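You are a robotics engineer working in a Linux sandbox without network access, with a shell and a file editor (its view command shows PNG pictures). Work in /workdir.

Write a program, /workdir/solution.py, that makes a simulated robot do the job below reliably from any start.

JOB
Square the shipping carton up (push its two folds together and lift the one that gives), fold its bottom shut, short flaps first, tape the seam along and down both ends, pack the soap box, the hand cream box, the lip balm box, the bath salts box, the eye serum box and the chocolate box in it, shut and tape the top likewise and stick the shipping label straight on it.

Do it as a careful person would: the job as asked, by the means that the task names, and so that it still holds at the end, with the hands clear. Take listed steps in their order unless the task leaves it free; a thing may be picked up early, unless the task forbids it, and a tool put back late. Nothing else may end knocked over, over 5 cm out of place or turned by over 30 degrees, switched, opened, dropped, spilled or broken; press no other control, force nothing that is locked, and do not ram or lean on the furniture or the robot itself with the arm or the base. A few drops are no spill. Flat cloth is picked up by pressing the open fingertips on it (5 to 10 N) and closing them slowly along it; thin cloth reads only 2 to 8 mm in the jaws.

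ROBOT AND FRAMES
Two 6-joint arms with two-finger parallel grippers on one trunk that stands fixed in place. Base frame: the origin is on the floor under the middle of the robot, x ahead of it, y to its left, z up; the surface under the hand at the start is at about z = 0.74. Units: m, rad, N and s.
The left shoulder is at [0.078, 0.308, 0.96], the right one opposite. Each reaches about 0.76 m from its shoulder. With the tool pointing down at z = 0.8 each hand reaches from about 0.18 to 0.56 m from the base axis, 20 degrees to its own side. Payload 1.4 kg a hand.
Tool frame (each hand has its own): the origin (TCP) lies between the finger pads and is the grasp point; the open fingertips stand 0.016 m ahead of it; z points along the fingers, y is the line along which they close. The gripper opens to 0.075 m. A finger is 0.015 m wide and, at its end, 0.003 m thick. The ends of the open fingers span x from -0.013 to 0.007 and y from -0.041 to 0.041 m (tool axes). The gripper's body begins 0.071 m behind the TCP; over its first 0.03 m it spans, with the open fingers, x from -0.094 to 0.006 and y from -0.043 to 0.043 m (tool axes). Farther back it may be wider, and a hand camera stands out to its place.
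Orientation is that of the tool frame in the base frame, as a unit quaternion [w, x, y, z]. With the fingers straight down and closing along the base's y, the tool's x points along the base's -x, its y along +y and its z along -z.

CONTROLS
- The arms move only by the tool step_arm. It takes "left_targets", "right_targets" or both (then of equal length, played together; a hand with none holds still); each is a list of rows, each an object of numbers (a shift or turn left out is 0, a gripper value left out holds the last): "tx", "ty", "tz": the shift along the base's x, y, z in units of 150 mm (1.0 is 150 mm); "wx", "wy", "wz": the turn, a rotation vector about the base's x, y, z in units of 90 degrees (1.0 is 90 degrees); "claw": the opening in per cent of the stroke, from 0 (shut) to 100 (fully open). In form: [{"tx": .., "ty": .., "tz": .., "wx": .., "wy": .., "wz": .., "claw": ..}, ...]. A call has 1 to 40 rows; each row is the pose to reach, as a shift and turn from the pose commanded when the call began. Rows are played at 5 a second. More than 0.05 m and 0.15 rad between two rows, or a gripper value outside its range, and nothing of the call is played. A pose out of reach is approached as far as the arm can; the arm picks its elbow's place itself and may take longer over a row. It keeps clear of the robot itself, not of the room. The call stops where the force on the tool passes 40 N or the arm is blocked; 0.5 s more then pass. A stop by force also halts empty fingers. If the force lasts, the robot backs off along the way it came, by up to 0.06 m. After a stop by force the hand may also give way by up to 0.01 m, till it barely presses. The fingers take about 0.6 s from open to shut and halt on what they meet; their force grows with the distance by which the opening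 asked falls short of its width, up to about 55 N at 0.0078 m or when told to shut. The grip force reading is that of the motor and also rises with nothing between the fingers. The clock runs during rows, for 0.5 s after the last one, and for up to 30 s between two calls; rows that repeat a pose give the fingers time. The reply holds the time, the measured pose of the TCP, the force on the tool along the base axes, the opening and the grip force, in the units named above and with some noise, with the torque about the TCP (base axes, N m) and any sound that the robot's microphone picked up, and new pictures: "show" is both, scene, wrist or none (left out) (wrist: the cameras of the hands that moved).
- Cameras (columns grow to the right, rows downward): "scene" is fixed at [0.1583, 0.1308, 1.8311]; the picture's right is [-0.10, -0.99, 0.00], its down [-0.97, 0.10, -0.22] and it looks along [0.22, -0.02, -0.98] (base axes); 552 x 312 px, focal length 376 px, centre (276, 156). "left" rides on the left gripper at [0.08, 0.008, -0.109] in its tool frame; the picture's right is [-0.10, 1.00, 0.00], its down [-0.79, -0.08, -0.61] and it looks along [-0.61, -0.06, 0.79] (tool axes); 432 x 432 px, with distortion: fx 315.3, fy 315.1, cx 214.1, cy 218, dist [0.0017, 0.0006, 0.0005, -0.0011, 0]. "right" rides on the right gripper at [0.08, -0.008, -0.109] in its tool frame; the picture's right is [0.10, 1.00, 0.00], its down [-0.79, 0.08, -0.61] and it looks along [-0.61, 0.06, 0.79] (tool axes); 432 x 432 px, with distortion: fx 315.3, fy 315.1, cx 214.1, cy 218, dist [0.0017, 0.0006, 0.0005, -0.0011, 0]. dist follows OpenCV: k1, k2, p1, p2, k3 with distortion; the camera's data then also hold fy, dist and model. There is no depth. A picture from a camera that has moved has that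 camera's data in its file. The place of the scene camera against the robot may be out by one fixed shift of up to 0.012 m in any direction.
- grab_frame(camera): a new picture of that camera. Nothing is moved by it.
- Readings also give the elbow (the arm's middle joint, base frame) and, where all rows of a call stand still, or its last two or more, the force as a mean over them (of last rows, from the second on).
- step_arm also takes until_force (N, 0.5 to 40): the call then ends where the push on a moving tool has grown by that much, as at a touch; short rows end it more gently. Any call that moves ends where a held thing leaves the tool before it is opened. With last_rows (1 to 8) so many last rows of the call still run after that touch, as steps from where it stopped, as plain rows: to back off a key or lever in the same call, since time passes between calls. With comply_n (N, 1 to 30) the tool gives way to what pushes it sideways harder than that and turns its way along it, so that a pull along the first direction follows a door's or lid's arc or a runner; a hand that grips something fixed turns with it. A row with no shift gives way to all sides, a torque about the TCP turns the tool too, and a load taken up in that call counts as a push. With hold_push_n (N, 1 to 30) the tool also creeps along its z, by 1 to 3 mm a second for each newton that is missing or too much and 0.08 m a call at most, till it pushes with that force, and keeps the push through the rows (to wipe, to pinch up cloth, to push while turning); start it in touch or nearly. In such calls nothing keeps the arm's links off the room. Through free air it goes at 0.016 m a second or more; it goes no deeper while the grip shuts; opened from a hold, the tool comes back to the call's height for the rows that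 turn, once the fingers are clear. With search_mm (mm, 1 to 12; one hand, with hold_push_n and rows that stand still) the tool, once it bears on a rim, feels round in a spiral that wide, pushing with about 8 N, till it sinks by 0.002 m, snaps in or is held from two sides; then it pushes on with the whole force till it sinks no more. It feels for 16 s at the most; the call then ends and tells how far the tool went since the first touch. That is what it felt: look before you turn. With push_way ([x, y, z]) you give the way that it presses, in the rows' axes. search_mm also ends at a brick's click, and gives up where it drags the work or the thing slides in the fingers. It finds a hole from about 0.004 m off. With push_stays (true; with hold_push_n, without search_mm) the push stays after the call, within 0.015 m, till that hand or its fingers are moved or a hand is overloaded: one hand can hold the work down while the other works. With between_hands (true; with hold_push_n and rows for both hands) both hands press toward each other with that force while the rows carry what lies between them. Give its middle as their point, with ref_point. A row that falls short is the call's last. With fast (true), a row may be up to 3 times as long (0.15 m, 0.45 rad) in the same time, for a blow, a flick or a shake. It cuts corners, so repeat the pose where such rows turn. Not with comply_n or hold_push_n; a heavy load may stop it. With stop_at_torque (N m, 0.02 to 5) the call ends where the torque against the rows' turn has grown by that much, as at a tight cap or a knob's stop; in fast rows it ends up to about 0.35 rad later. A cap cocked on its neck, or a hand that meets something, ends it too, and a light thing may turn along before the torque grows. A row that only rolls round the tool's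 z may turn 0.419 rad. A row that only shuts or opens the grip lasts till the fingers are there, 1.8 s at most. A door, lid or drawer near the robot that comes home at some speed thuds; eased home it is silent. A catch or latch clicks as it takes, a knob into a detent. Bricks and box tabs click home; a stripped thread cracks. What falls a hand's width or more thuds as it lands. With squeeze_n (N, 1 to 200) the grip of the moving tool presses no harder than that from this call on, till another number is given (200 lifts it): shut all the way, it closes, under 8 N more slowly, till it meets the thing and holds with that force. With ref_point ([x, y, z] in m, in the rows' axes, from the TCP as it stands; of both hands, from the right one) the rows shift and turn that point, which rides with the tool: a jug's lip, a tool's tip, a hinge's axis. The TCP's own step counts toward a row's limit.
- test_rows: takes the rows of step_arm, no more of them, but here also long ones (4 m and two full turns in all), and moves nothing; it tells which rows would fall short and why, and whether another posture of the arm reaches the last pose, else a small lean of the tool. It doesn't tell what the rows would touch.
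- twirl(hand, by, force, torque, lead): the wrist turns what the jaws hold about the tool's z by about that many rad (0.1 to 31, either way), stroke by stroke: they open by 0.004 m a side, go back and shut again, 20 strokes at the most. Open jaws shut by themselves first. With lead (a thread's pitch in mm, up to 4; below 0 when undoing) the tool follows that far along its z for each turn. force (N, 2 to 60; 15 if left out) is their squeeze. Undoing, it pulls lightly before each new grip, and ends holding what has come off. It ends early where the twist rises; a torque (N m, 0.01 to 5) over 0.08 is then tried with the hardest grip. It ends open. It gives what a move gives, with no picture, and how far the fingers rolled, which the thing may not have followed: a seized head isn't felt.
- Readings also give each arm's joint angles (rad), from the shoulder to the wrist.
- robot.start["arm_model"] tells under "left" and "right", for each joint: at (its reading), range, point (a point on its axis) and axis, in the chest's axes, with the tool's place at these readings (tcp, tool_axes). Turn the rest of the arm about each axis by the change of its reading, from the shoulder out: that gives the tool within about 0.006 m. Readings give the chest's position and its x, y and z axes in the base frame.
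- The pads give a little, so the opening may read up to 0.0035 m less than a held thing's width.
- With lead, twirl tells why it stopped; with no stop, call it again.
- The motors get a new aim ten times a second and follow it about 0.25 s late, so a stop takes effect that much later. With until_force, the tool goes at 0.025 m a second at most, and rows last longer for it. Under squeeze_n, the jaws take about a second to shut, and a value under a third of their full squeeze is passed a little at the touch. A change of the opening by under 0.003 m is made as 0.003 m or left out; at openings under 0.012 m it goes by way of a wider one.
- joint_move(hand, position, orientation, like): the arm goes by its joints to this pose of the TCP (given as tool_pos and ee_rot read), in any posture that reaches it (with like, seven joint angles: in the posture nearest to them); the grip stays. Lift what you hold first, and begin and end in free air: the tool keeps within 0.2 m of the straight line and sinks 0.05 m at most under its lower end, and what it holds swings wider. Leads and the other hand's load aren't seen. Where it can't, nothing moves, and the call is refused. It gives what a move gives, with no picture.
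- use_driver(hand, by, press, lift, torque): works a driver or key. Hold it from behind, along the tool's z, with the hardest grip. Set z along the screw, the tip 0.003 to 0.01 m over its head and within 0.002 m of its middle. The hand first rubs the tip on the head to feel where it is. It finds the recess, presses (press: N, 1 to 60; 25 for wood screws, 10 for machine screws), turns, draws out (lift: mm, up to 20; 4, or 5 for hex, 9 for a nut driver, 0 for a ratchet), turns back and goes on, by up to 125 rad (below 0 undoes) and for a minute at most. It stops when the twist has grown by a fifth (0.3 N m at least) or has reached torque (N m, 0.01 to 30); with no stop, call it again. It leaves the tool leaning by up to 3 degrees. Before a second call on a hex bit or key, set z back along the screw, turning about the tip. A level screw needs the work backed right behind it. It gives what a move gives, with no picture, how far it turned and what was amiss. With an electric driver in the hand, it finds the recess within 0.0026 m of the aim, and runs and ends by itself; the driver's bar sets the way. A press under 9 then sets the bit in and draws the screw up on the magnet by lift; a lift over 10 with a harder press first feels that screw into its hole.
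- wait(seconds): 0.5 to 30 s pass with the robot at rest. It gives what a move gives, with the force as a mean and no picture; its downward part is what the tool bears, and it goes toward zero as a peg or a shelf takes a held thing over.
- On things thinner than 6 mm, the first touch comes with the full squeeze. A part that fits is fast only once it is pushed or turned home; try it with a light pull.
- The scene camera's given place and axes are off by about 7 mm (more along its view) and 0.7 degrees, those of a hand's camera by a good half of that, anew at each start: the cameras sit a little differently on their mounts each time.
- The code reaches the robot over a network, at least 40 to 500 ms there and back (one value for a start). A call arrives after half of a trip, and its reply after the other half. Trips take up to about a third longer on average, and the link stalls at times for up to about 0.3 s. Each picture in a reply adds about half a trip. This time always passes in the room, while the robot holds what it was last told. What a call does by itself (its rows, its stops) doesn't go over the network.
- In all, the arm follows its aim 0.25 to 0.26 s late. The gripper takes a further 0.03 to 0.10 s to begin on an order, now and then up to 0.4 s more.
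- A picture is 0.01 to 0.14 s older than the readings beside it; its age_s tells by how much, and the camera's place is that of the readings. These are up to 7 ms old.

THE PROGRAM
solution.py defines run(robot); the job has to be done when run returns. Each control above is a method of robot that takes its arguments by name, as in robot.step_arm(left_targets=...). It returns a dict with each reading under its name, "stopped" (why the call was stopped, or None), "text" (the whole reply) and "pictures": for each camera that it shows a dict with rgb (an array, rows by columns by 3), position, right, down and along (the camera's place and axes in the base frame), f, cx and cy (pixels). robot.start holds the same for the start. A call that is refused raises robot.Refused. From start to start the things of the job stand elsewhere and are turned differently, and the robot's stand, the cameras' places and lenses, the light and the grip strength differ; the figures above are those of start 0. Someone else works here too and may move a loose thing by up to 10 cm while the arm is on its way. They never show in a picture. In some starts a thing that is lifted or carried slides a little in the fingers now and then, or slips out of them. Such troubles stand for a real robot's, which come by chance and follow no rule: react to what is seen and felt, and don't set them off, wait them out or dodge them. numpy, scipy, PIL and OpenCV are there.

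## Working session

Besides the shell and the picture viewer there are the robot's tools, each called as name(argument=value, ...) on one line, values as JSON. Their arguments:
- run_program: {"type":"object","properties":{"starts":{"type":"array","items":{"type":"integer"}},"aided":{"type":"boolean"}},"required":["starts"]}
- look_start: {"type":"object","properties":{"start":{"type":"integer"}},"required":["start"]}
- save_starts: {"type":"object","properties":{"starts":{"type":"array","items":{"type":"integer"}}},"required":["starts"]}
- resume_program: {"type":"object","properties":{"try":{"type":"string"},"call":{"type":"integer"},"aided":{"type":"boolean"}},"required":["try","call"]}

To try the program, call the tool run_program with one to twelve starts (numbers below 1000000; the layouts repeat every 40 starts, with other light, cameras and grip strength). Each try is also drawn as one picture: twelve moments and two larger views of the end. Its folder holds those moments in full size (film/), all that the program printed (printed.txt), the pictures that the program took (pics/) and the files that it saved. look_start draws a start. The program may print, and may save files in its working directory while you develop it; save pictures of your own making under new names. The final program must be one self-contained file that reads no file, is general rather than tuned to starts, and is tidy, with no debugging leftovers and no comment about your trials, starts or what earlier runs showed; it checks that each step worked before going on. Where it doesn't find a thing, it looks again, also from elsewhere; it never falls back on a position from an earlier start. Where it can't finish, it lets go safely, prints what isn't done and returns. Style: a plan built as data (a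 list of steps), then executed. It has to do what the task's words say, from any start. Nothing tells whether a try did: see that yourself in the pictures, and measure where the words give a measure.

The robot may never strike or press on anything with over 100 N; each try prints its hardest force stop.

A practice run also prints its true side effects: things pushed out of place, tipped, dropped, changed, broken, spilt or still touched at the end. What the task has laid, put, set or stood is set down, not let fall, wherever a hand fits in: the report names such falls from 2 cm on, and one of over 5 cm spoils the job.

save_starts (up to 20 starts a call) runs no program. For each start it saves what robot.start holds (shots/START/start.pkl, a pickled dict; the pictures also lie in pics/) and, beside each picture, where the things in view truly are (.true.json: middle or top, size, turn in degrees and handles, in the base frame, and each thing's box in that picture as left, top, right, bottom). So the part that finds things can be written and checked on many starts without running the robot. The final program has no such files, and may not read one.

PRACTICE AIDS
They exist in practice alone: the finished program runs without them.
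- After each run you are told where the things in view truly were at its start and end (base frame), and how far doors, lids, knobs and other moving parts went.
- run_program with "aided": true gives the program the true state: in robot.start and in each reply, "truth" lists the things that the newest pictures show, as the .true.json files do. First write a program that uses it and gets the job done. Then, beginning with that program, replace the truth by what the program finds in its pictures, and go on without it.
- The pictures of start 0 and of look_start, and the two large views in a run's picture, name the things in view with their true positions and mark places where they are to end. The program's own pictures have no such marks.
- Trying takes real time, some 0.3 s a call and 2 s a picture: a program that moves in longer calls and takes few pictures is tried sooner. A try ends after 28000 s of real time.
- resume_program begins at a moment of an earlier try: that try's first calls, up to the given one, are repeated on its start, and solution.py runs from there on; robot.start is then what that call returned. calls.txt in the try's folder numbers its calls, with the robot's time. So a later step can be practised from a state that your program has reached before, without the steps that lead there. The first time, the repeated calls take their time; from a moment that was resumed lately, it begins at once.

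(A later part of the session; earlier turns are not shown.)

```bash
cd /workdir; cat src/b_rig.py src/y_plan.py
```

```text
# ---------------------------------------------------------------- the arms

SHOULDER_OUT, UPPER_ARM, FOREARM, ELBOW_ZERO = 0.02, 0.264, 0.2523, -0.240
WRIST, TOOL_AHEAD, TOOL_ASIDE = 0.074, 0.1664, 0.044
LOWEST = V(-2.571, -1.524, 0.5, -1.524, 0.047, -2.047)
HIGHEST = V(3.007, 2.047, 3.042, 1.524, 3.095, 2.047)
STIFFNESS = V(80, 80, 80, 10, 10, 10)
TIP = V(0, 0, 0.016)
STROKE = 0.075
CAMERA_EDGE = np.array([(0.1, y, z) for y in (-0.02, 0.02) for z in (-0.1, -0.135)])
HOME = V(0.55, -0.55, 1.85, 1.5, 1.57, 0)
AHEAD = V(0, 0.15, 1.8, 1.19, 1.57, 0)
# How far the joint zeros, the base (shift, turn) and the camera (shift, turn) may be off.
ERROR_SPREAD = np.repeat([0.014, 0.05, 0.015, 0.006, 0.005, 0.006], 3)


class Aim(namedtuple("Aim", "position R ref wrench claw")):
    """A pose of the TCP, the tool point that matters, the wrench to exert, and the opening."""

    @property
    def point(self):
        return self.position + self.R @ self.ref

    def shifted(self, by):
        return self._replace(position=self.position + by)

    def towards(self, other, share):
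        R = rotation(rotation_vector(other.R @ self.R.T) * share) @ self.R
        point = mix(self.position + self.R @ other.ref, other.point, share)
        return other._replace(position=point - R @ other.ref, R=R, wrench=mix(self.wrench, other.wrench, share))


def aim(point, R, force=ZERO, ref=TIP, claw=None):
    """The tool point ref stands at this point and pushes with this force."""
    return Aim(point - R @ ref, R, ref, np.r_[force, np.cross(R @ ref, force)], claw)


def clear_of_shelf(target):
    """The same aim, pitched back as far as the camera needs to miss the shelf that carries the arms."""
    point, R = target.point, target.R
    for _ in range(40):
        corners = point + (CAMERA_EDGE - target.ref) @ R.T
        if not ((corners[:, 0] < 0.19) & (corners[:, 2] < 0.905)).any():
            break
        R = Ry(1) @ R
    return target._replace(position=point - R @ target.ref, R=R)


class Arm:
    """One arm's geometry, and how far its readings are off."""

    def __init__(self, name):
        self.name, self.side = name, SIDE[name]
        self.base = V(0.06, 0.3 * self.side, 0.9602)
        self.error = np.zeros(len(ERROR_SPREAD))
        self.camera = V(0.08, 0.008 * self.side, -0.109)
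        self.sight = unit(V(-0.33, 0, 0.94))
        self.shade = None

    def chain(self, q):
        """The pose that these readings claim, and each joint's axis with a point on it."""
        heading, bend, roll = -self.side * q[0], self.side * (q[4] - math.pi / 2), -self.side * q[5]
        out = V(math.cos(heading), math.sin(heading), 0)
        across = V(-out[1], out[0], 0)

        def link(angle):
            return math.sin(angle) * out + math.cos(angle) * UP

        shoulder = self.base + SHOULDER_OUT * out
        elbow = shoulder + UPPER_ARM * link(q[1])
        wrist = elbow + FOREARM * link(q[1] + q[2] + ELBOW_ZERO)
        pitch = q[1] + q[2] + q[3]
        hand = wrist + WRIST * link(pitch)
        x0 = link(pitch + math.pi / 2)
        z = math.cos(bend) * link(pitch) + math.sin(bend) * across
        y0 = math.cos(bend) * across - math.sin(bend) * link(pitch)
        x, y = math.cos(roll) * x0 + math.sin(roll) * y0, math.cos(roll) * y0 - math.sin(roll) * x0
        axes = [-self.side * UP, across, across, across, -self.side * x0, -self.side * z]
        points = [self.base, shoulder, elbow, wrist, hand, hand]
        return hand + TOOL_AHEAD * z + TOOL_ASIDE * x, np.array([x, y, z]).T, np.array(axes), np.array(points)

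    def jacobian(self, q, ref=ZERO):
        p, R, axes, points = self.chain(q + self.error[:6])
        return np.vstack([np.cross(axes, p + R @ ref - points).T, axes.T])

    def pose(self, q, error=None):
        """Where the tool truly is at these readings."""
        error = self.error if error is None else error
        p, R = self.chain(q + error[:6])[:2]
        turn = rotation(error[9:12])
        return self.base + error[6:9] + turn @ (p - self.base), turn @ R

    def joints(self, p, R):
        """The readings at which the tool truly has this pose, whatever the joints' limits."""
        turn = rotation(self.error[9:12]).T
        R = turn @ R
        x, z = R[:, 0], R[:, 2]
        hand = turn @ (p - self.base - self.error[6:9]) - TOOL_AHEAD * z - TOOL_ASIDE * x
        heading = math.atan2(hand[1], hand[0])
        out = V(math.cos(heading), math.sin(heading), 0)
        bend = math.asin(np.clip(z @ V(-out[1], out[0], 0), -1, 1))
        pitch = (math.atan2(z @ out, z[2]) + 1.14) % (2 * math.pi) - 1.14
        x0 = math.cos(pitch) * out - math.sin(pitch) * UP
        roll = math.atan2(x @ np.cross(z, x0), x @ x0)
        r, h = hand @ out - SHOULDER_OUT - WRIST * math.sin(pitch), hand[2] - WRIST * math.cos(pitch)
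        elbow = math.acos(np.clip((r * r + h * h - UPPER_ARM ** 2 - FOREARM ** 2) / (2 * UPPER_ARM * FOREARM), -1, 1))
        q1 = math.atan2(r, h) - math.atan2(FOREARM * math.sin(elbow), UPPER_ARM + FOREARM * math.cos(elbow))
        q2 = elbow - ELBOW_ZERO
        return V(-self.side * heading, q1, q2, pitch - q1 - q2, math.pi / 2 + self.side * bend,
                 -self.side * roll) - self.error[:6]

    def margin(self, target):
        """How far the joints are from their limits at this aim."""
        q = self.joints(target.position, target.R)
        return min((q - LOWEST).min(), (HIGHEST - q).min())

    def solve(self, target):
        """Readings to stand at and to command.  Where a joint or the room runs out, the tool's lean gives way."""
        target = clear_of_shelf(target)
        q = self.joints(target.position, target.R)
        spring = self.jacobian(np.clip(q, LOWEST, HIGHEST)).T @ target.wrench / STIFFNESS
        low, high = np.maximum(LOWEST, LOWEST - spring), np.minimum(HIGHEST, HIGHEST - spring)
        if ((q < low) | (q > high)).any():
            weights = V(1, 1, 1, 0.025, 0.025, 0.025)

            def misses(at):
                p, R = self.pose(at)
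                return weights * np.r_[p + R @ target.ref - target.point, rotation_vector(R @ target.R.T)]

            q = least_squares(misses, np.clip(q, low + 0.001, high - 0.001), bounds=(low, high), ftol=1e-5, max_nfev=30,
                              jac=lambda at: weights[:, None] * self.jacobian(at, target.ref)).x
        return q, q + spring

    def gaze(self, eye, target, roll=0):
        """An aim with the camera near eye, the target in its clear view, and the wrist so rolled."""
        def misses(q):
            p, R = self.pose(q)
            camera = p + R @ self.camera
            return np.r_[camera - eye, unit(target - camera) - R @ self.sight, 0.05 * (q[5] - math.radians(roll))]

        first = V(-self.side * math.atan2(*(target - self.base)[1::-1]), 0, 1.6, 1.2, 1.57, math.radians(roll))
        q = least_squares(misses, np.clip(first, LOWEST + 0.01, HIGHEST - 0.01), bounds=(LOWEST, HIGHEST), ftol=1e-4).x
        return aim(*self.pose(q), ref=ZERO, claw=STROKE)


class Rig:
    """The robot, moved in true coordinates."""

    def __init__(self, robot):
        self.robot, self.reading = robot, dict(robot.start)
        self.arms = {hand: Arm(hand) for hand in HANDS}
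        self.aims, self.commanded = {}, {}
        self.heard, self.adrift = "", False
        for hand in HANDS:
            self.forget(hand)

    def take(self, reply):
        self.reading.update(reply)
        self.heard += " ".join(line for line in reply["text"].split("\n") if "heard" in line)
        return reply

    def read_pose(self, hand):
        w, x, y, z = self.reading[hand + "_ee_rot"]
        return V(*self.reading[hand + "_tool_pos"]), Rotation.from_quat([x, y, z, w]).as_matrix()

    def q(self, hand):
        return np.delete(self.reading[hand + "_joint angles"], 2)

    def pose(self, hand):
        return self.arms[hand].pose(self.q(hand))

    def point(self, hand, ref=TIP):
        p, R = self.pose(hand)
        return p + R @ ref

    def opening(self, hand):
        return self.reading[hand + "_opening"]

    def forget(self, hand):
        """Take the hand to be commanded to where it is, as it is after a stop."""
        self.commanded[hand] = self.read_pose(hand)
        self.aims[hand] = aim(*self.pose(hand), ref=ZERO)

    def resume(self):
        """After a stop the commands are known only roughly: give them anew, once the hands are in free air."""
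        for hand in HANDS:
            p, R = self.commanded[hand]
            x, y, z, w = Rotation.from_matrix(R).as_quat().tolist()
            self.take(self.robot.joint_move(hand=hand, position=p.tolist(), orientation=[w, x, y, z],
                                            like=list(self.reading[hand + "_joint angles"])))
        self.adrift = False

    def play(self, paths, **options):
        """Play one aim a row for each hand.  Returns why the robot stopped, if it did."""
        poses = {hand: [self.commanded[hand] + (self.aims[hand],)] for hand in paths}
        for targets in zip(*paths.values()):
            new = {hand: self.arms[hand].chain(self.arms[hand].solve(target)[1])[:2] + (target,)
                   for hand, target in zip(paths, targets)}
            legs = {hand: (poses[hand][-1], new[hand][0] - poses[hand][-1][0],
                           rotation_vector(new[hand][1] @ poses[hand][-1][1].T)) for hand in paths}
            count = max(max(1, math.ceil(np.linalg.norm(shift) / 0.048), math.ceil(np.linalg.norm(turn) / 0.145))
                        for _, shift, turn in legs.values())
            for hand, ((p, R, _), shift, turn) in legs.items():
                poses[hand] += [(p + shift * k / count, rotation(turn * k / count) @ R, new[hand][2])
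                                for k in range(1, count + 1)]
        for first, last in calls([sum(np.linalg.norm(pose[2].wrench) for pose in row) for row in zip(*poses.values())]):
            rows = {hand + "_targets": [self.row(hand, *pose) for pose in poses[hand][first:last + 1]] for hand in paths}
            reply = self.take(self.robot.step_arm(**rows, **options))
            if reply["stopped"] or "out of reach" in reply["text"]:
                self.adrift = True
                for hand in HANDS:
                    self.forget(hand)
                return reply["stopped"] or "out of reach"
            for hand in paths:
                p, R, target = poses[hand][last]
                self.commanded[hand], self.aims[hand] = (p, R), target._replace(claw=None)
        return None

    def row(self, hand, p, R, target):
        p0, R0 = self.commanded[hand]
        values = np.r_[(p - p0) / 0.15, rotation_vector(R @ R0.T) / (math.pi / 2)]
        row = dict(zip(("tx", "ty", "tz", "wx", "wy", "wz"), map(float, values)))
        if target.claw is not None:
            row["claw"] = float(np.clip(100 * target.claw / STROKE, 0, 100))
        return row

    def move(self, *stages, step=0.012, may_stop=False, **options):
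        """Take the hands in straight lines through stages: dicts of an aim for each hand.

        A stage may set its own "step" (metres a row) and "hold" (rows to stay there).
        """
        hands = [hand for hand in HANDS if any(hand in stage for stage in stages)]
        now, paths = dict(self.aims), {hand: [] for hand in hands}
        for stage in stages:
            goal = {hand: stage.get(hand, now[hand]) for hand in hands}
            count = max(rows_between(now[hand], goal[hand], stage.get("step", step)) for hand in hands)
            for hand in hands:
                paths[hand] += [now[hand].towards(goal[hand], k / count) for k in range(1, count + 1)]
                paths[hand] += [goal[hand]] * stage.get("hold", 0)
            now.update(goal)
        stopped = self.play(paths, **options)
        if stopped and not may_stop:
            raise Trouble(f"the move was stopped: {stopped}")
        return stopped

    def go(self, hand, *targets, **options):
        return self.move(*({hand: target} for target in targets), **options)

    def swing(self, **goals):
        """Take the hands through free air by turning their joints evenly."""
        ends = {hand: [self.arms[hand].solve(target)[0] for target in (self.aims[hand], goal)]
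                for hand, goal in goals.items()}
        count = max(1 + int(np.abs(last - first).max() / 0.09) for first, last in ends.values())
        paths = {}
        for hand, goal in goals.items():
            paths[hand] = []
            for share in np.arange(1, count) / count:
                p, R = self.arms[hand].pose(mix(*ends[hand], share))
                paths[hand].append(self.aims[hand].towards(goal, share)._replace(position=p, R=R))
            paths[hand].append(goal)
        stopped = self.play(paths)
        if stopped:
            raise Trouble(f"the move was stopped: {stopped}")
        if self.adrift:
            self.resume()

    def grip(self, hand, opening, **options):
        self.move({hand: self.aims[hand]._replace(claw=opening), "hold": 2}, **options)

    def settle(self, **targets):
        """Correct the commands by what the hands trail, so that they stand at these aims, unless something holds them off."""
        for _ in range(2):
            misses = {hand: target.point - self.point(hand, target.ref) for hand, target in targets.items()}
            if 0.0015 < max(map(np.linalg.norm, misses.values())) < 0.01:
                self.move({hand: self.aims[hand].shifted(miss) for hand, miss in misses.items()})

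    def wait(self, seconds):
        self.take(self.robot.wait(seconds=seconds))

    def home(self, hand):
        return aim(*self.arms[hand].pose(HOME), ref=ZERO, claw=STROKE)

    def view(self, hand):
        picture = self.take(self.robot.grab_frame(camera=hand))["pictures"][hand]
        return View(picture, self.arms[hand], self.q(hand), self.read_pose(hand))


def calls(loads):
    """First and last row of each call.  A call that ends under a heavy load counts as blocked, so cut at light ones."""
    first = 1
    while first < len(loads):
        last = len(loads) - 1
        if last - first >= 40:
            last = min(range(first + 39, first + 9, -1), key=lambda row: max(loads[row], 8))
        yield first, last
        first = last + 1


def rows_between(a, b, step):
    way = np.linalg.norm(b.point - a.position - a.R @ b.ref)
    turn = np.linalg.norm(rotation_vector(b.R @ a.R.T))
    return max(1, math.ceil(way / step), math.ceil(turn / 0.12), math.ceil(np.linalg.norm((b.wrench - a.wrench)[:3]) / 4))


# ---------------------------------------------------------------- the plan

# After a failure the plan is taken up again so many steps back; a step that finds its work done does nothing.
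Step = namedtuple("Step", "name action check arguments back", defaults=(None, (), 0))
TRIES = 5


def sealing(face):
    return [
        Step(f"fold the short {face} flaps", fold_short_flaps),
        Step(f"fold the long {face} flaps", fold_long_flaps, long_flaps_folded),
        Step("set the carton right", present_bare_end),
        Step(f"tape the {face} from one end", tape_end, back=1),
        Step("turn the carton round", present_bare_end),
        Step(f"tape the {face} from the other end", tape_end, back=1),
        Step(f"lay the gun down and inspect the {face} tape", park_gun, is_taped, back=4),
    ]


PLAN = [
    Step("calibrate the arms", calibrate),
    Step("find the things", take_stock),
    Step("clear the spot to work at", clear_spot),
    Step("square the carton up", square_up, is_square),
    Step("stand it bottom up", stand_up, ready_to_fold),
    *sealing("bottom"),
    Step("turn the carton over", turn_over, is_top_up),
    Step("spread the short top flaps", spread_short_flaps, short_flaps_spread),
    *(Step(f"pack the {box.name}", pack, is_packed, (box,)) for box in BOXES),
    *sealing("top"),
    Step("put the tape gun back", restore_gun, gun_is_back),
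    Step("take the label", take_label, holds_label),
    Step("lay the label on the carton", lay_label),
    Step("press the label down", press_label, is_labelled),
    Step("take the hands away", stand_clear),
]


def withdraw(job):
    """Draw the hands back and up out of whatever they were doing, and find the carton anew."""
    rig, stages, rests = job.rig, [{}, {}], {}
    rig.wait(1)
    for hand in HANDS:
        p, R = rig.pose(hand)
        if isinstance(job.held.get(hand), Grasp) and rig.opening(hand) < 0.012:
            del job.held[hand]
        start, height, grasp = aim(p, R, ref=ZERO), job.hinge + 0.11, job.held.get(hand)
        if grasp is None:
            start, rests[hand] = backed(start, 0.04, min(rig.opening(hand) + 0.012, STROKE)), rig.home(hand)
        elif hand == "right" and isinstance(grasp, Grasp):
            start, rests[hand] = grasp.aim(p, R @ grasp.axes.T, grasp.at), gun_ready(job)
            height = max(1.03, height + p[2] - (p + R @ grasp.axes.T @ (ROLLER - grasp.at))[2])
        stages[0][hand], stages[1][hand] = start, start.shifted(max(height - start.position[2], 0) * UP)
    rig.move(*stages, step=0.02, may_stop=True)
    rig.swing(**rests)
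    if job.carton and job.free_hands:
        look_at_carton(job)


def let_go(job):
    """Lay down what the hands hold, and take them away."""
    if isinstance(job.held.get("right"), Grasp):
        park_gun(job)
    if "left" in job.held:
        put_aside(job, min(BOXES, key=lambda box: abs(box.width - job.rig.opening("left"))))
    stand_clear(job)


def attempt(job, step):
    """Do a step and check it.  Returns whether it worked."""
    try:
        step.action(job, *step.arguments)
        if step.check is None or step.check(job, *step.arguments):
            return True
        print(f"{step.name}: that did not work")
    except (Trouble, job.rig.robot.Refused) as trouble:
        print(f"{step.name}: {trouble}")
    return False


def execute(job, number=0):
    """Work through the plan.  Returns the steps that are not done."""
    failures = Counter()
    while number < len(PLAN) and failures[number] < TRIES:
        job.failures = failures[number]
        if attempt(job, PLAN[number]):
            number += 1
        else:
            failures[number] += 1
            attempt(job, Step("withdraw", withdraw))
            number -= PLAN[number].back * (failures[number] < TRIES)
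    return PLAN[number:]


def run(robot):
    job = Job(robot)
    left_over = execute(job)
    if left_over:
        attempt(job, Step("let go", let_go))
        print("Not done: " + "; ".join(step.name for step in left_over))
    else:
        print("Done.")
```

```bash
cd /workdir; cat src/g_tape.py src/h_turn.py
```

```text
# ---------------------------------------------------------------- the tape gun

# The gun can be picked up where it lies only in the first grasp, and can tape only in the second.
FORWARD = Grasp(Ry(-10) @ DOWN, V(-0.072, -0.018, 0), GUN_LEVEL)
REVERSED = Grasp(Ry(-10) @ Rz(180) @ DOWN, V(-0.06, -0.018, 0), GUN_LEVEL)
GRIP_GIVE = 0.0008
WRIST_OVER_BUTT = disc(-0.132, -0.018, 0.075, 0)


def gun_axes(yaw, pitch):
    """The gun stands on edge and points along the seam, up by pitch."""
    return Rz(yaw) @ Rx(pitch) @ np.array([(0, 1, 0), (0, 0, -1), (-1, 0, 0)]).T


def gun_ready(job):
    return job.held["right"].aim(V(0.46, job.carton.place.y - 0.27, 0.95), gun_axes(10, -85), ROLLER)


def holds_gun(rig):
    return 0.016 < rig.opening("right") < 0.028


def gun_room(job, place, grasp):
    """How well the gun at this place can be taken with this grasp: 1 is amply, below 0 not at all."""
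    walls, parts = block((-0.08, -0.115, 0), (0.08, 0.115, 0)), [place.carry(part) for part in (GUN_ROLL, GUN_NOSE, GUN_HANDLE)]
    xs = np.vstack(parts)[:, 0]
    rooms = [(xs.min() - 0.255) / 0.05, (0.605 - xs.max()) / 0.04, job.rig.arms["right"].margin(grasp.lying(place)) / 0.2]
    if min(rooms) > 0:
        rooms += [gap(part, job.label.carry(FEEDER)) / 0.025 for part in parts]
        rooms += [gap(part, carton.carry(walls)) / room for part in parts + [place.carry(WRIST_OVER_BUTT)]
                  for carton, room in ((job.spot, 0.04), (job.carton.place, 0.025))]
    return min(*rooms, 1)


def parking_place(job):
    """Where the gun can lie so that both grasps reach it, clear of the label and the carton."""
    def merit(place):
        return (min(gun_room(job, place, REVERSED), job.rig.arms["right"].margin(FORWARD.lying(place)) / 0.3)
                - place.distance(job.gun))

    best = Place(0.43, job.gun.y - 0.02, -50)
    for steps, counts in (((0.02, 0.02, 10), (5, 8, 4)), ((0.007, 0.007, 4), (2, 2, 2))):
        best = max((Place(*(best[:3] + V(*steps) * k)) for k in itertools.product(*(range(-n, n + 1) for n in counts))), key=merit)
    return best


def look_at_gun(job):
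    """Find the gun anew: where it was last, or else anywhere on its side of the table."""
    def sees_gun(views):
        fit = find_gun(views, GUN_REGION)
        if found(fit, 50):
            job.gun = Place(*fit.x[:2], wrap(fit.x[2]))
            return True
        return False

    for _ in range(3):
        old, views = job.gun, []
        target = old(-0.035, 0, GUN_LEVEL)
        if not (any(sees_gun(views := views + look(job.rig, right=(target + V(*eye), target)))
                    for eye in ((-0.15, 0, 0.3), (-0.2, -0.08, 0.36)))
                or any(sees_gun(views["right"]) for views in survey(job, ["right"]))):
            break
        if job.gun.distance(old) < 0.04:
            return
    raise Trouble("the tape gun is not to be seen")


def pick_gun(job, grasp):
    rig, target = job.rig, grasp.lying(job.gun)
    rig.swing(right=backed(target, 0.13, 0.06))
    rig.move({"right": backed(target, 0.04), "step": 0.025}, {"right": target})
    rig.settle(right=target)
    rig.grip("right", 0)
    if not holds_gun(rig):
        rig.grip("right", 0.06)
        raise Trouble("the gun's handle is not between the fingers")
    job.held["right"], job.gun_home = grasp, job.gun_home or job.gun
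    rig.go("right", *(grasp.lying(job.gun, up, GUN_WEIGHT) for up in (0.005, 0.04)))


def lay_gun(job, place):
    rig, grasp = job.rig, job.held["right"]
    rig.move({"right": grasp.lying(place, 0.03, GUN_WEIGHT), "step": 0.025},
             {"right": grasp.lying(place, 0.002, GUN_WEIGHT)}, {"right": grasp.lying(place)}, step=0.006)
    if not holds_gun(rig):
        raise Trouble("the gun slipped out")
    rig.grip("right", 0.06)
    job.gun = place
    del job.held["right"]
    rig.go("right", backed(grasp.lying(place), 0.13), step=0.025)


def move_gun(job, place):
    """Carry the lying gun over to this place."""
    margin = job.rig.arms["right"].margin
    grasp = max((FORWARD, REVERSED), key=lambda grasp: min(0, *(margin(grasp.lying(at)) for at in (job.gun, place))))
    pick_gun(job, grasp)
    job.rig.go("right", *(grasp.lying(at, 0.1, GUN_WEIGHT) for at in (job.gun, place)), step=0.02)
    lay_gun(job, place)


def lift_gun(job):
    """Take the gun in the grasp for taping; it has to be laid the right way round for that."""
    job.rig.swing(left=job.rig.home("left"))
    look_at_gun(job)
    if gun_room(job, job.gun, REVERSED) < 0:
        job.parking = parking_place(job)
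        move_gun(job, job.parking)
        look_at_gun(job)
    job.parking = job.gun
    pick_gun(job, REVERSED)
    job.rig.go("right", REVERSED.lying(job.gun, 0.26, GUN_WEIGHT), step=0.025)
    job.rig.swing(right=gun_ready(job))


def take_gun(job):
    """Have the gun well seated in the hand: one that has pivoted in the fingers is laid down and taken anew."""
    rig = job.rig
    for _ in range(3):
        fresh = "right" not in job.held
        if fresh:
            lift_gun(job)
        handle = rig.point("right", ZERO)
        view, = look(rig, left=(handle + V(-0.13, 0.32, 0.07), handle, -90))
        if not holds_gun(rig):
            raise Trouble("the gun slipped out")
        slip = slippage(job, "right", REVERSED, GUN_HANDLE - GUN_LEVEL * UP, view, view.showing(GUN_BLUE))
        if fresh if slip is None else (slip < (0.015, 0.012, 8)).all():
            return
        park_gun(job)
    raise Trouble("the gun does not stay put in the fingers")


def park_gun(job):
    if "right" in job.held:
        job.rig.swing(right=gun_ready(job), left=job.rig.home("left"))
        job.rig.swing(right=job.held["right"].lying(job.parking, 0.26, GUN_WEIGHT))
        lay_gun(job, job.parking)


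def gun_is_back(job):
    look_at_gun(job)
    return job.gun.distance(job.gun_home) < 0.02 and abs(wrap(job.gun.yaw - job.gun_home.yaw)) < 12


def restore_gun(job):
    if not gun_is_back(job):
        move_gun(job, job.gun_home)


# ---------------------------------------------------------------- taping

def tape_end(job):
    """Lay a strip up the right end and along the seam, while the left fingers hold flaps and carton down.

    Tape takes only near the seam's middle line and under a firm roller; it is heard as it comes off the roll.
    """
    if "right" not in job.bare:
        return
    take_gun(job)
    rig, place, top = job.rig, job.carton.place, job.hinge + CARD_THICKNESS
    wall, aside = -HALF_LENGTH - CARD_THICKNESS - ROLLER_RADIUS, 0

    def roller(y, z, pitch, along=0, down=0, **extra):
        point, force = place(aside, y + along * GRIP_GIVE, top + z), place.axes @ V(0, along, -down)
        return {"right": job.held["right"].aim(point, gun_axes(place.yaw, pitch), ROLLER, force), **extra}

    def fingers(y, z, force=0, **extra):
        R = slant("left", place.yaw, 0, 35, -90)
        return {"left": aim(place(0, y, top + z), R, place.axes @ V(0, -force / 6, -force), claw=0.048), **extra}

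    def heard(sound, *stages):
        rig.heard = ""
        rig.move(*stages)
        return sound in rig.heard

    rig.swing(**fingers(0.08, 0.075), **roller(wall - 0.05, 0.0, -55))
    rig.move(fingers(0.05, 0.05), fingers(0.05, 0.002, 12), fingers(0.05, 0.002, 24, step=0.02),
             roller(wall - 0.025, -0.058, -40, step=0.02))
    for force, further in ((7, 0), (7.5, 0.009), (7.5, -0.018), (9, 0.009), (10, None)):
        if heard("rip", roller(wall - 0.003, -0.056, -40), roller(wall, -0.055, -40, force),
                 roller(wall, -0.036, -40, force, step=0.008)) or further is None:
            break
        lag = (place(aside) - rig.point("right", rig.aims["right"].ref)) @ place.axes[:, 0]
        aside += lag if abs(lag) > 0.005 and not aside else further
        rig.move(roller(wall - 0.015, -0.04, -40), roller(wall - 0.015, -0.058, -40))
    rig.move(roller(wall, -0.008, -40, force, step=0.008), roller(wall, 0, -44, 1))
    aside /= 2
    rig.move(roller(wall, 0.024, -75), roller(-0.122, 0.033, -104))
    for force, further in ((10.5, 0.008), (12, -0.016), (12, 0.008), (13, None)):
        if heard("rip", roller(-0.093, 0.028, -104, hold=1), roller(-0.09, 0.012, -104), roller(-0.088, 0.012, -104, 1, force),
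                 roller(-0.045, 0.012, -102, 2, force)) or further is None:
            break
        rig.move(roller(-0.045, 0.012, -102), roller(-0.05, 0.028, -104))
        aside += further
    if rig.point("right", rig.aims["right"].ref)[2] < top:
        rig.move(roller(wall - 0.03, -0.02, -90), step=0.03)
        raise Trouble("the roller did not get over the edge")
    expect_flaps(job, (90,) * 4)
    rig.move(fingers(0.06, 0.002), fingers(0.12, 0.01, step=0.03), fingers(0.29, 0.06, step=0.03))
    ends = [roller(0.085, 0.012, -102, 2, force, step=0.015), roller(0.1, 0.015, -95), roller(0.137, 0.014, -80, step=0.015)]
    for stages in (ends, [roller(0.139, -0.008, -75)], [roller(0.139, -0.018, -70)], [roller(0.139, -0.028, -65)]):
        if heard("snap", *stages):
            break
    rig.move(roller(0.148, 0.06, -85), roller(-0.1, 0.08, -90), step=0.03)
    rig.swing(right=gun_ready(job))
    look_at_carton(job)
    if min(job.carton.flaps[2:]) < 80:
        raise Trouble("the tape does not hold the flaps shut")
    job.bare.remove("right")


def tape_shows(job, views, points):
    """For each point on the seam's line, how much deeper the colour is there than on the card beside it."""
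    def colour(view, across):
        return np.mean([view.sample(view.masked(view.saturation), job.carton.place.carry(points + V(x, 0, 0)))
                        for x in (-across, across)], 0)

    return np.fmax.reduce([colour(view, 0.011) / colour(view, 0.05) for view in views])


def is_taped(job):
    """Look at both ends, and note those that lack tape down the wall or on their half of the seam."""
    views, job.bare = {hand: [] for hand in HANDS}, set(HANDS)
    for x, y, z in ((-0.04, 0.29, 0.2), (0.04, 0.27, 0.26), (-0.08, 0.3, 0.14)):
        place = job.carton.place
        gazes = {hand: (place(x, SIDE[hand] * y, job.hinge + z), place(0, SIDE[hand] * 0.06, job.hinge - 0.02), -60) for hand in HANDS}
        for hand, view in zip(HANDS, look(job.rig, **gazes)):
            views[hand].append(view)
        every = views["left"] + views["right"]
        if not sees_carton(job, every):
            continue
        for end in HANDS:
            wall = np.array([(0, SIDE[end] * (HALF_LENGTH + CARD_THICKNESS), job.hinge - z) for z in (0.014, 0.024, 0.034)])
            seam = np.array([(0, SIDE[end] * y, job.hinge + CARD_THICKNESS) for y in np.arange(0, 0.1, 0.015)])
            if np.r_[tape_shows(job, views[end], wall), tape_shows(job, every, seam)].min() > 1.25:
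                job.bare.discard(end)
        if not job.bare:
            return True
    return False


def squeeze_and_slide(job, first, last, half):
    """Slide the carton from first to last between the left fingertip and the gun's butt, each half from its middle."""
    squeeze, friction = (6, 0) if job.hinge == HINGE_BOTTOM_UP else (10, 2)

    def pose(share, out=0, force=0, drag=0, up=0, **extra):
        place, ahead, z = first.towards(last, share), first.towards(last, share + 0.1), job.hinge - 0.025 + up
        left, right = (drag * unit(ahead(0, side * half) - place(0, side * half)) - side * force * place.axes[:, 1]
                       for side in (1, -1))
        R = slant("left", place.yaw * (0.6 if place.yaw > 0 else 0.3), 18, 48, 45)
        axes = Ry(-10 - 0.2 * place.yaw) @ Rz(0.25 * place.yaw - 90) @ Ry(-20)
        butt = place(0, -half - out - 0.006 * abs(sind(place.yaw)), z)
        return {"left": aim(place(0, half + out + 0.003, z), R, left, claw=0),
                "right": job.held["right"].aim(butt, axes, BUTT, right), **extra}

    job.rig.swing(**pose(0, 0.055, up=0.07))
    job.rig.move(pose(0, 0.03, step=0.02), pose(0, step=0.012), pose(0, 0, squeeze),
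                 *(pose(k / 6, 0, squeeze, friction, step=0.015) for k in range(1, 7)),
                 pose(1), pose(1, 0.025), pose(1, 0.035, up=0.07), step=0.035)
    job.rig.swing(right=gun_ready(job))


def present_bare_end(job):
    """Bring the carton to the spot with an end that lacks tape to the right; it is squeezed lengthwise and across by turns."""
    for count in range(7):
        place, due, onward = job.carton.place, "right" not in job.bare, job.spot._replace(yaw=48)
        x, y, yaw, _ = np.subtract(place, job.spot)
        if not job.bare or not due and -0.015 < x < 0.03 and abs(y) < 0.03 and -7 < yaw < 11:
            return
        take_gun(job)
        lengthwise = -58 - 2 * count < place.yaw < (32 if due else 60)
        goal = (onward if due else job.spot) if lengthwise else onward._replace(yaw=onward.yaw - 90)
        job.guesses = [job.carton._replace(place=goal), job.carton]
        if lengthwise:
            squeeze_and_slide(job, place, goal, HALF_LENGTH + CARD_THICKNESS)
        else:
            squeeze_and_slide(job, place._replace(yaw=wrap(place.yaw - 90, 180)), onward, HALF_WIDTH + CARD_THICKNESS)
        look_at_carton(job)
        if not lengthwise and place.yaw > 0 > job.carton.place.yaw:
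            job.bare = {other for end, other in zip(HANDS, HANDS[::-1]) if end in job.bare}
    raise Trouble("the carton does not come to the spot")


# ---------------------------------------------------------------- turning the carton over

PIVOT_OFF_MIDDLE = 0.0185


def turn_over(job):
    """Two quarter turns about the length: the open left fingers turn one end, the right fingertip is the pivot."""
    if is_top_up(job):
        return
    rig, half = job.rig, HALF_LENGTH + CARD_THICKNESS

    def pose(place, z, turn, force=0, out=0, **extra):
        way = place.axes[:, 1]
        R = place.axes @ Ry(turn - 232) @ Rx(-128) @ Rz(90) @ DOWN
        return {"left": aim(place(0, half + out, z), R, -force * way, V(0.007, 0, 0.016), 0.05),
                "right": aim(place(0, -half - 0.002 - out, z), slant("right", place.yaw, 20, 45), force * way, claw=0), **extra}

    carton, middle, last = job.carton, job.spot._replace(yaw=6), job.spot._replace(yaw=10)
    first = Place(*carton.place(PIVOT_OFF_MIDDLE * carton.lying)[:2], carton.place.yaw)
    quarters = [(first, middle, (0.845, 0.895, 0.8185)), (first if carton.lying else middle, last, (0.8185, 0.872, 0.811))]
    job.guesses = [Carton(last, 0, (0, 0, 0, 0), 0, HINGE_TOP_UP), carton,
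                   carton._replace(place=Place(*middle(PIVOT_OFF_MIDDLE)[:2], middle.yaw), lying=-1)]
    rig.swing(**pose(first, 0.92, 0, out=0.06))
    for start, end, heights in quarters[abs(carton.lying):]:
        low, high, down = heights
        rig.move(pose(start, low, 0, out=0.02, step=0.03), pose(start, low, 0), pose(start, low, 0, 8, hold=2),
                 pose(start, low + 0.02, 0, 8),
                 *(pose(start.towards(end, share), z, 90 * share, 8, step=0.02) for share, z in
                   ((0.15, high - 0.01), (0.35, high), (0.55, high), (0.8, high - 0.02), (1, down + 0.015))),
                 pose(end, down - 0.004, 90, 8, step=0.005), pose(end, down - 0.002, 90), pose(end, down, 90, out=0.02))
    rig.move(pose(last, 0.93, 62, out=0.07), step=0.03)


def is_top_up(job):
    look_at_carton(job)
    return job.hinge == HINGE_TOP_UP


def spread_short_flaps(job):
    """Bend the short top flaps outwards, so that a hand fits into the carton."""
    keep_at_spot(job)
    expect_flaps(job, (-66, -66, 0, 0))
    rig, place = job.rig, job.carton.place

    def pressed(angle, force, out=0, up=0, **extra):
        def pose(hand, side):
            rise, face = V(0, side * sind(angle), cosd(angle)), V(0, -side * cosd(angle), sind(angle))
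            point = place(*(V(0, side * HALF_LENGTH, job.hinge + up) + 0.052 * rise + (0.004 + out) * face))
            return aim(point, slant(hand, place.yaw, 15, np.interp(angle, (60, 115), (14, 22))), -force * place.axes @ face)
        return both(pose, **extra)

    rig.swing(**shut(pressed(0, 0, 0.025, 0.06)))
    rig.move(pressed(0, 0, 0.02, step=0.02), pressed(0, 0),
             *(pressed(angle, force) for angle, force in ((10, 4), (30, 5), (60, 6), (90, 6), (115, 6))))
    rig.wait(8)
    rig.move(pressed(115, 0), pressed(90, 0), pressed(60, 0), pressed(40, 0, 0.005), pressed(30, 0, 0.01, 0.04), step=0.015)


def short_flaps_spread(job):
    look_at_carton(job)
    return max(job.carton.flaps[:2]) < -45
```

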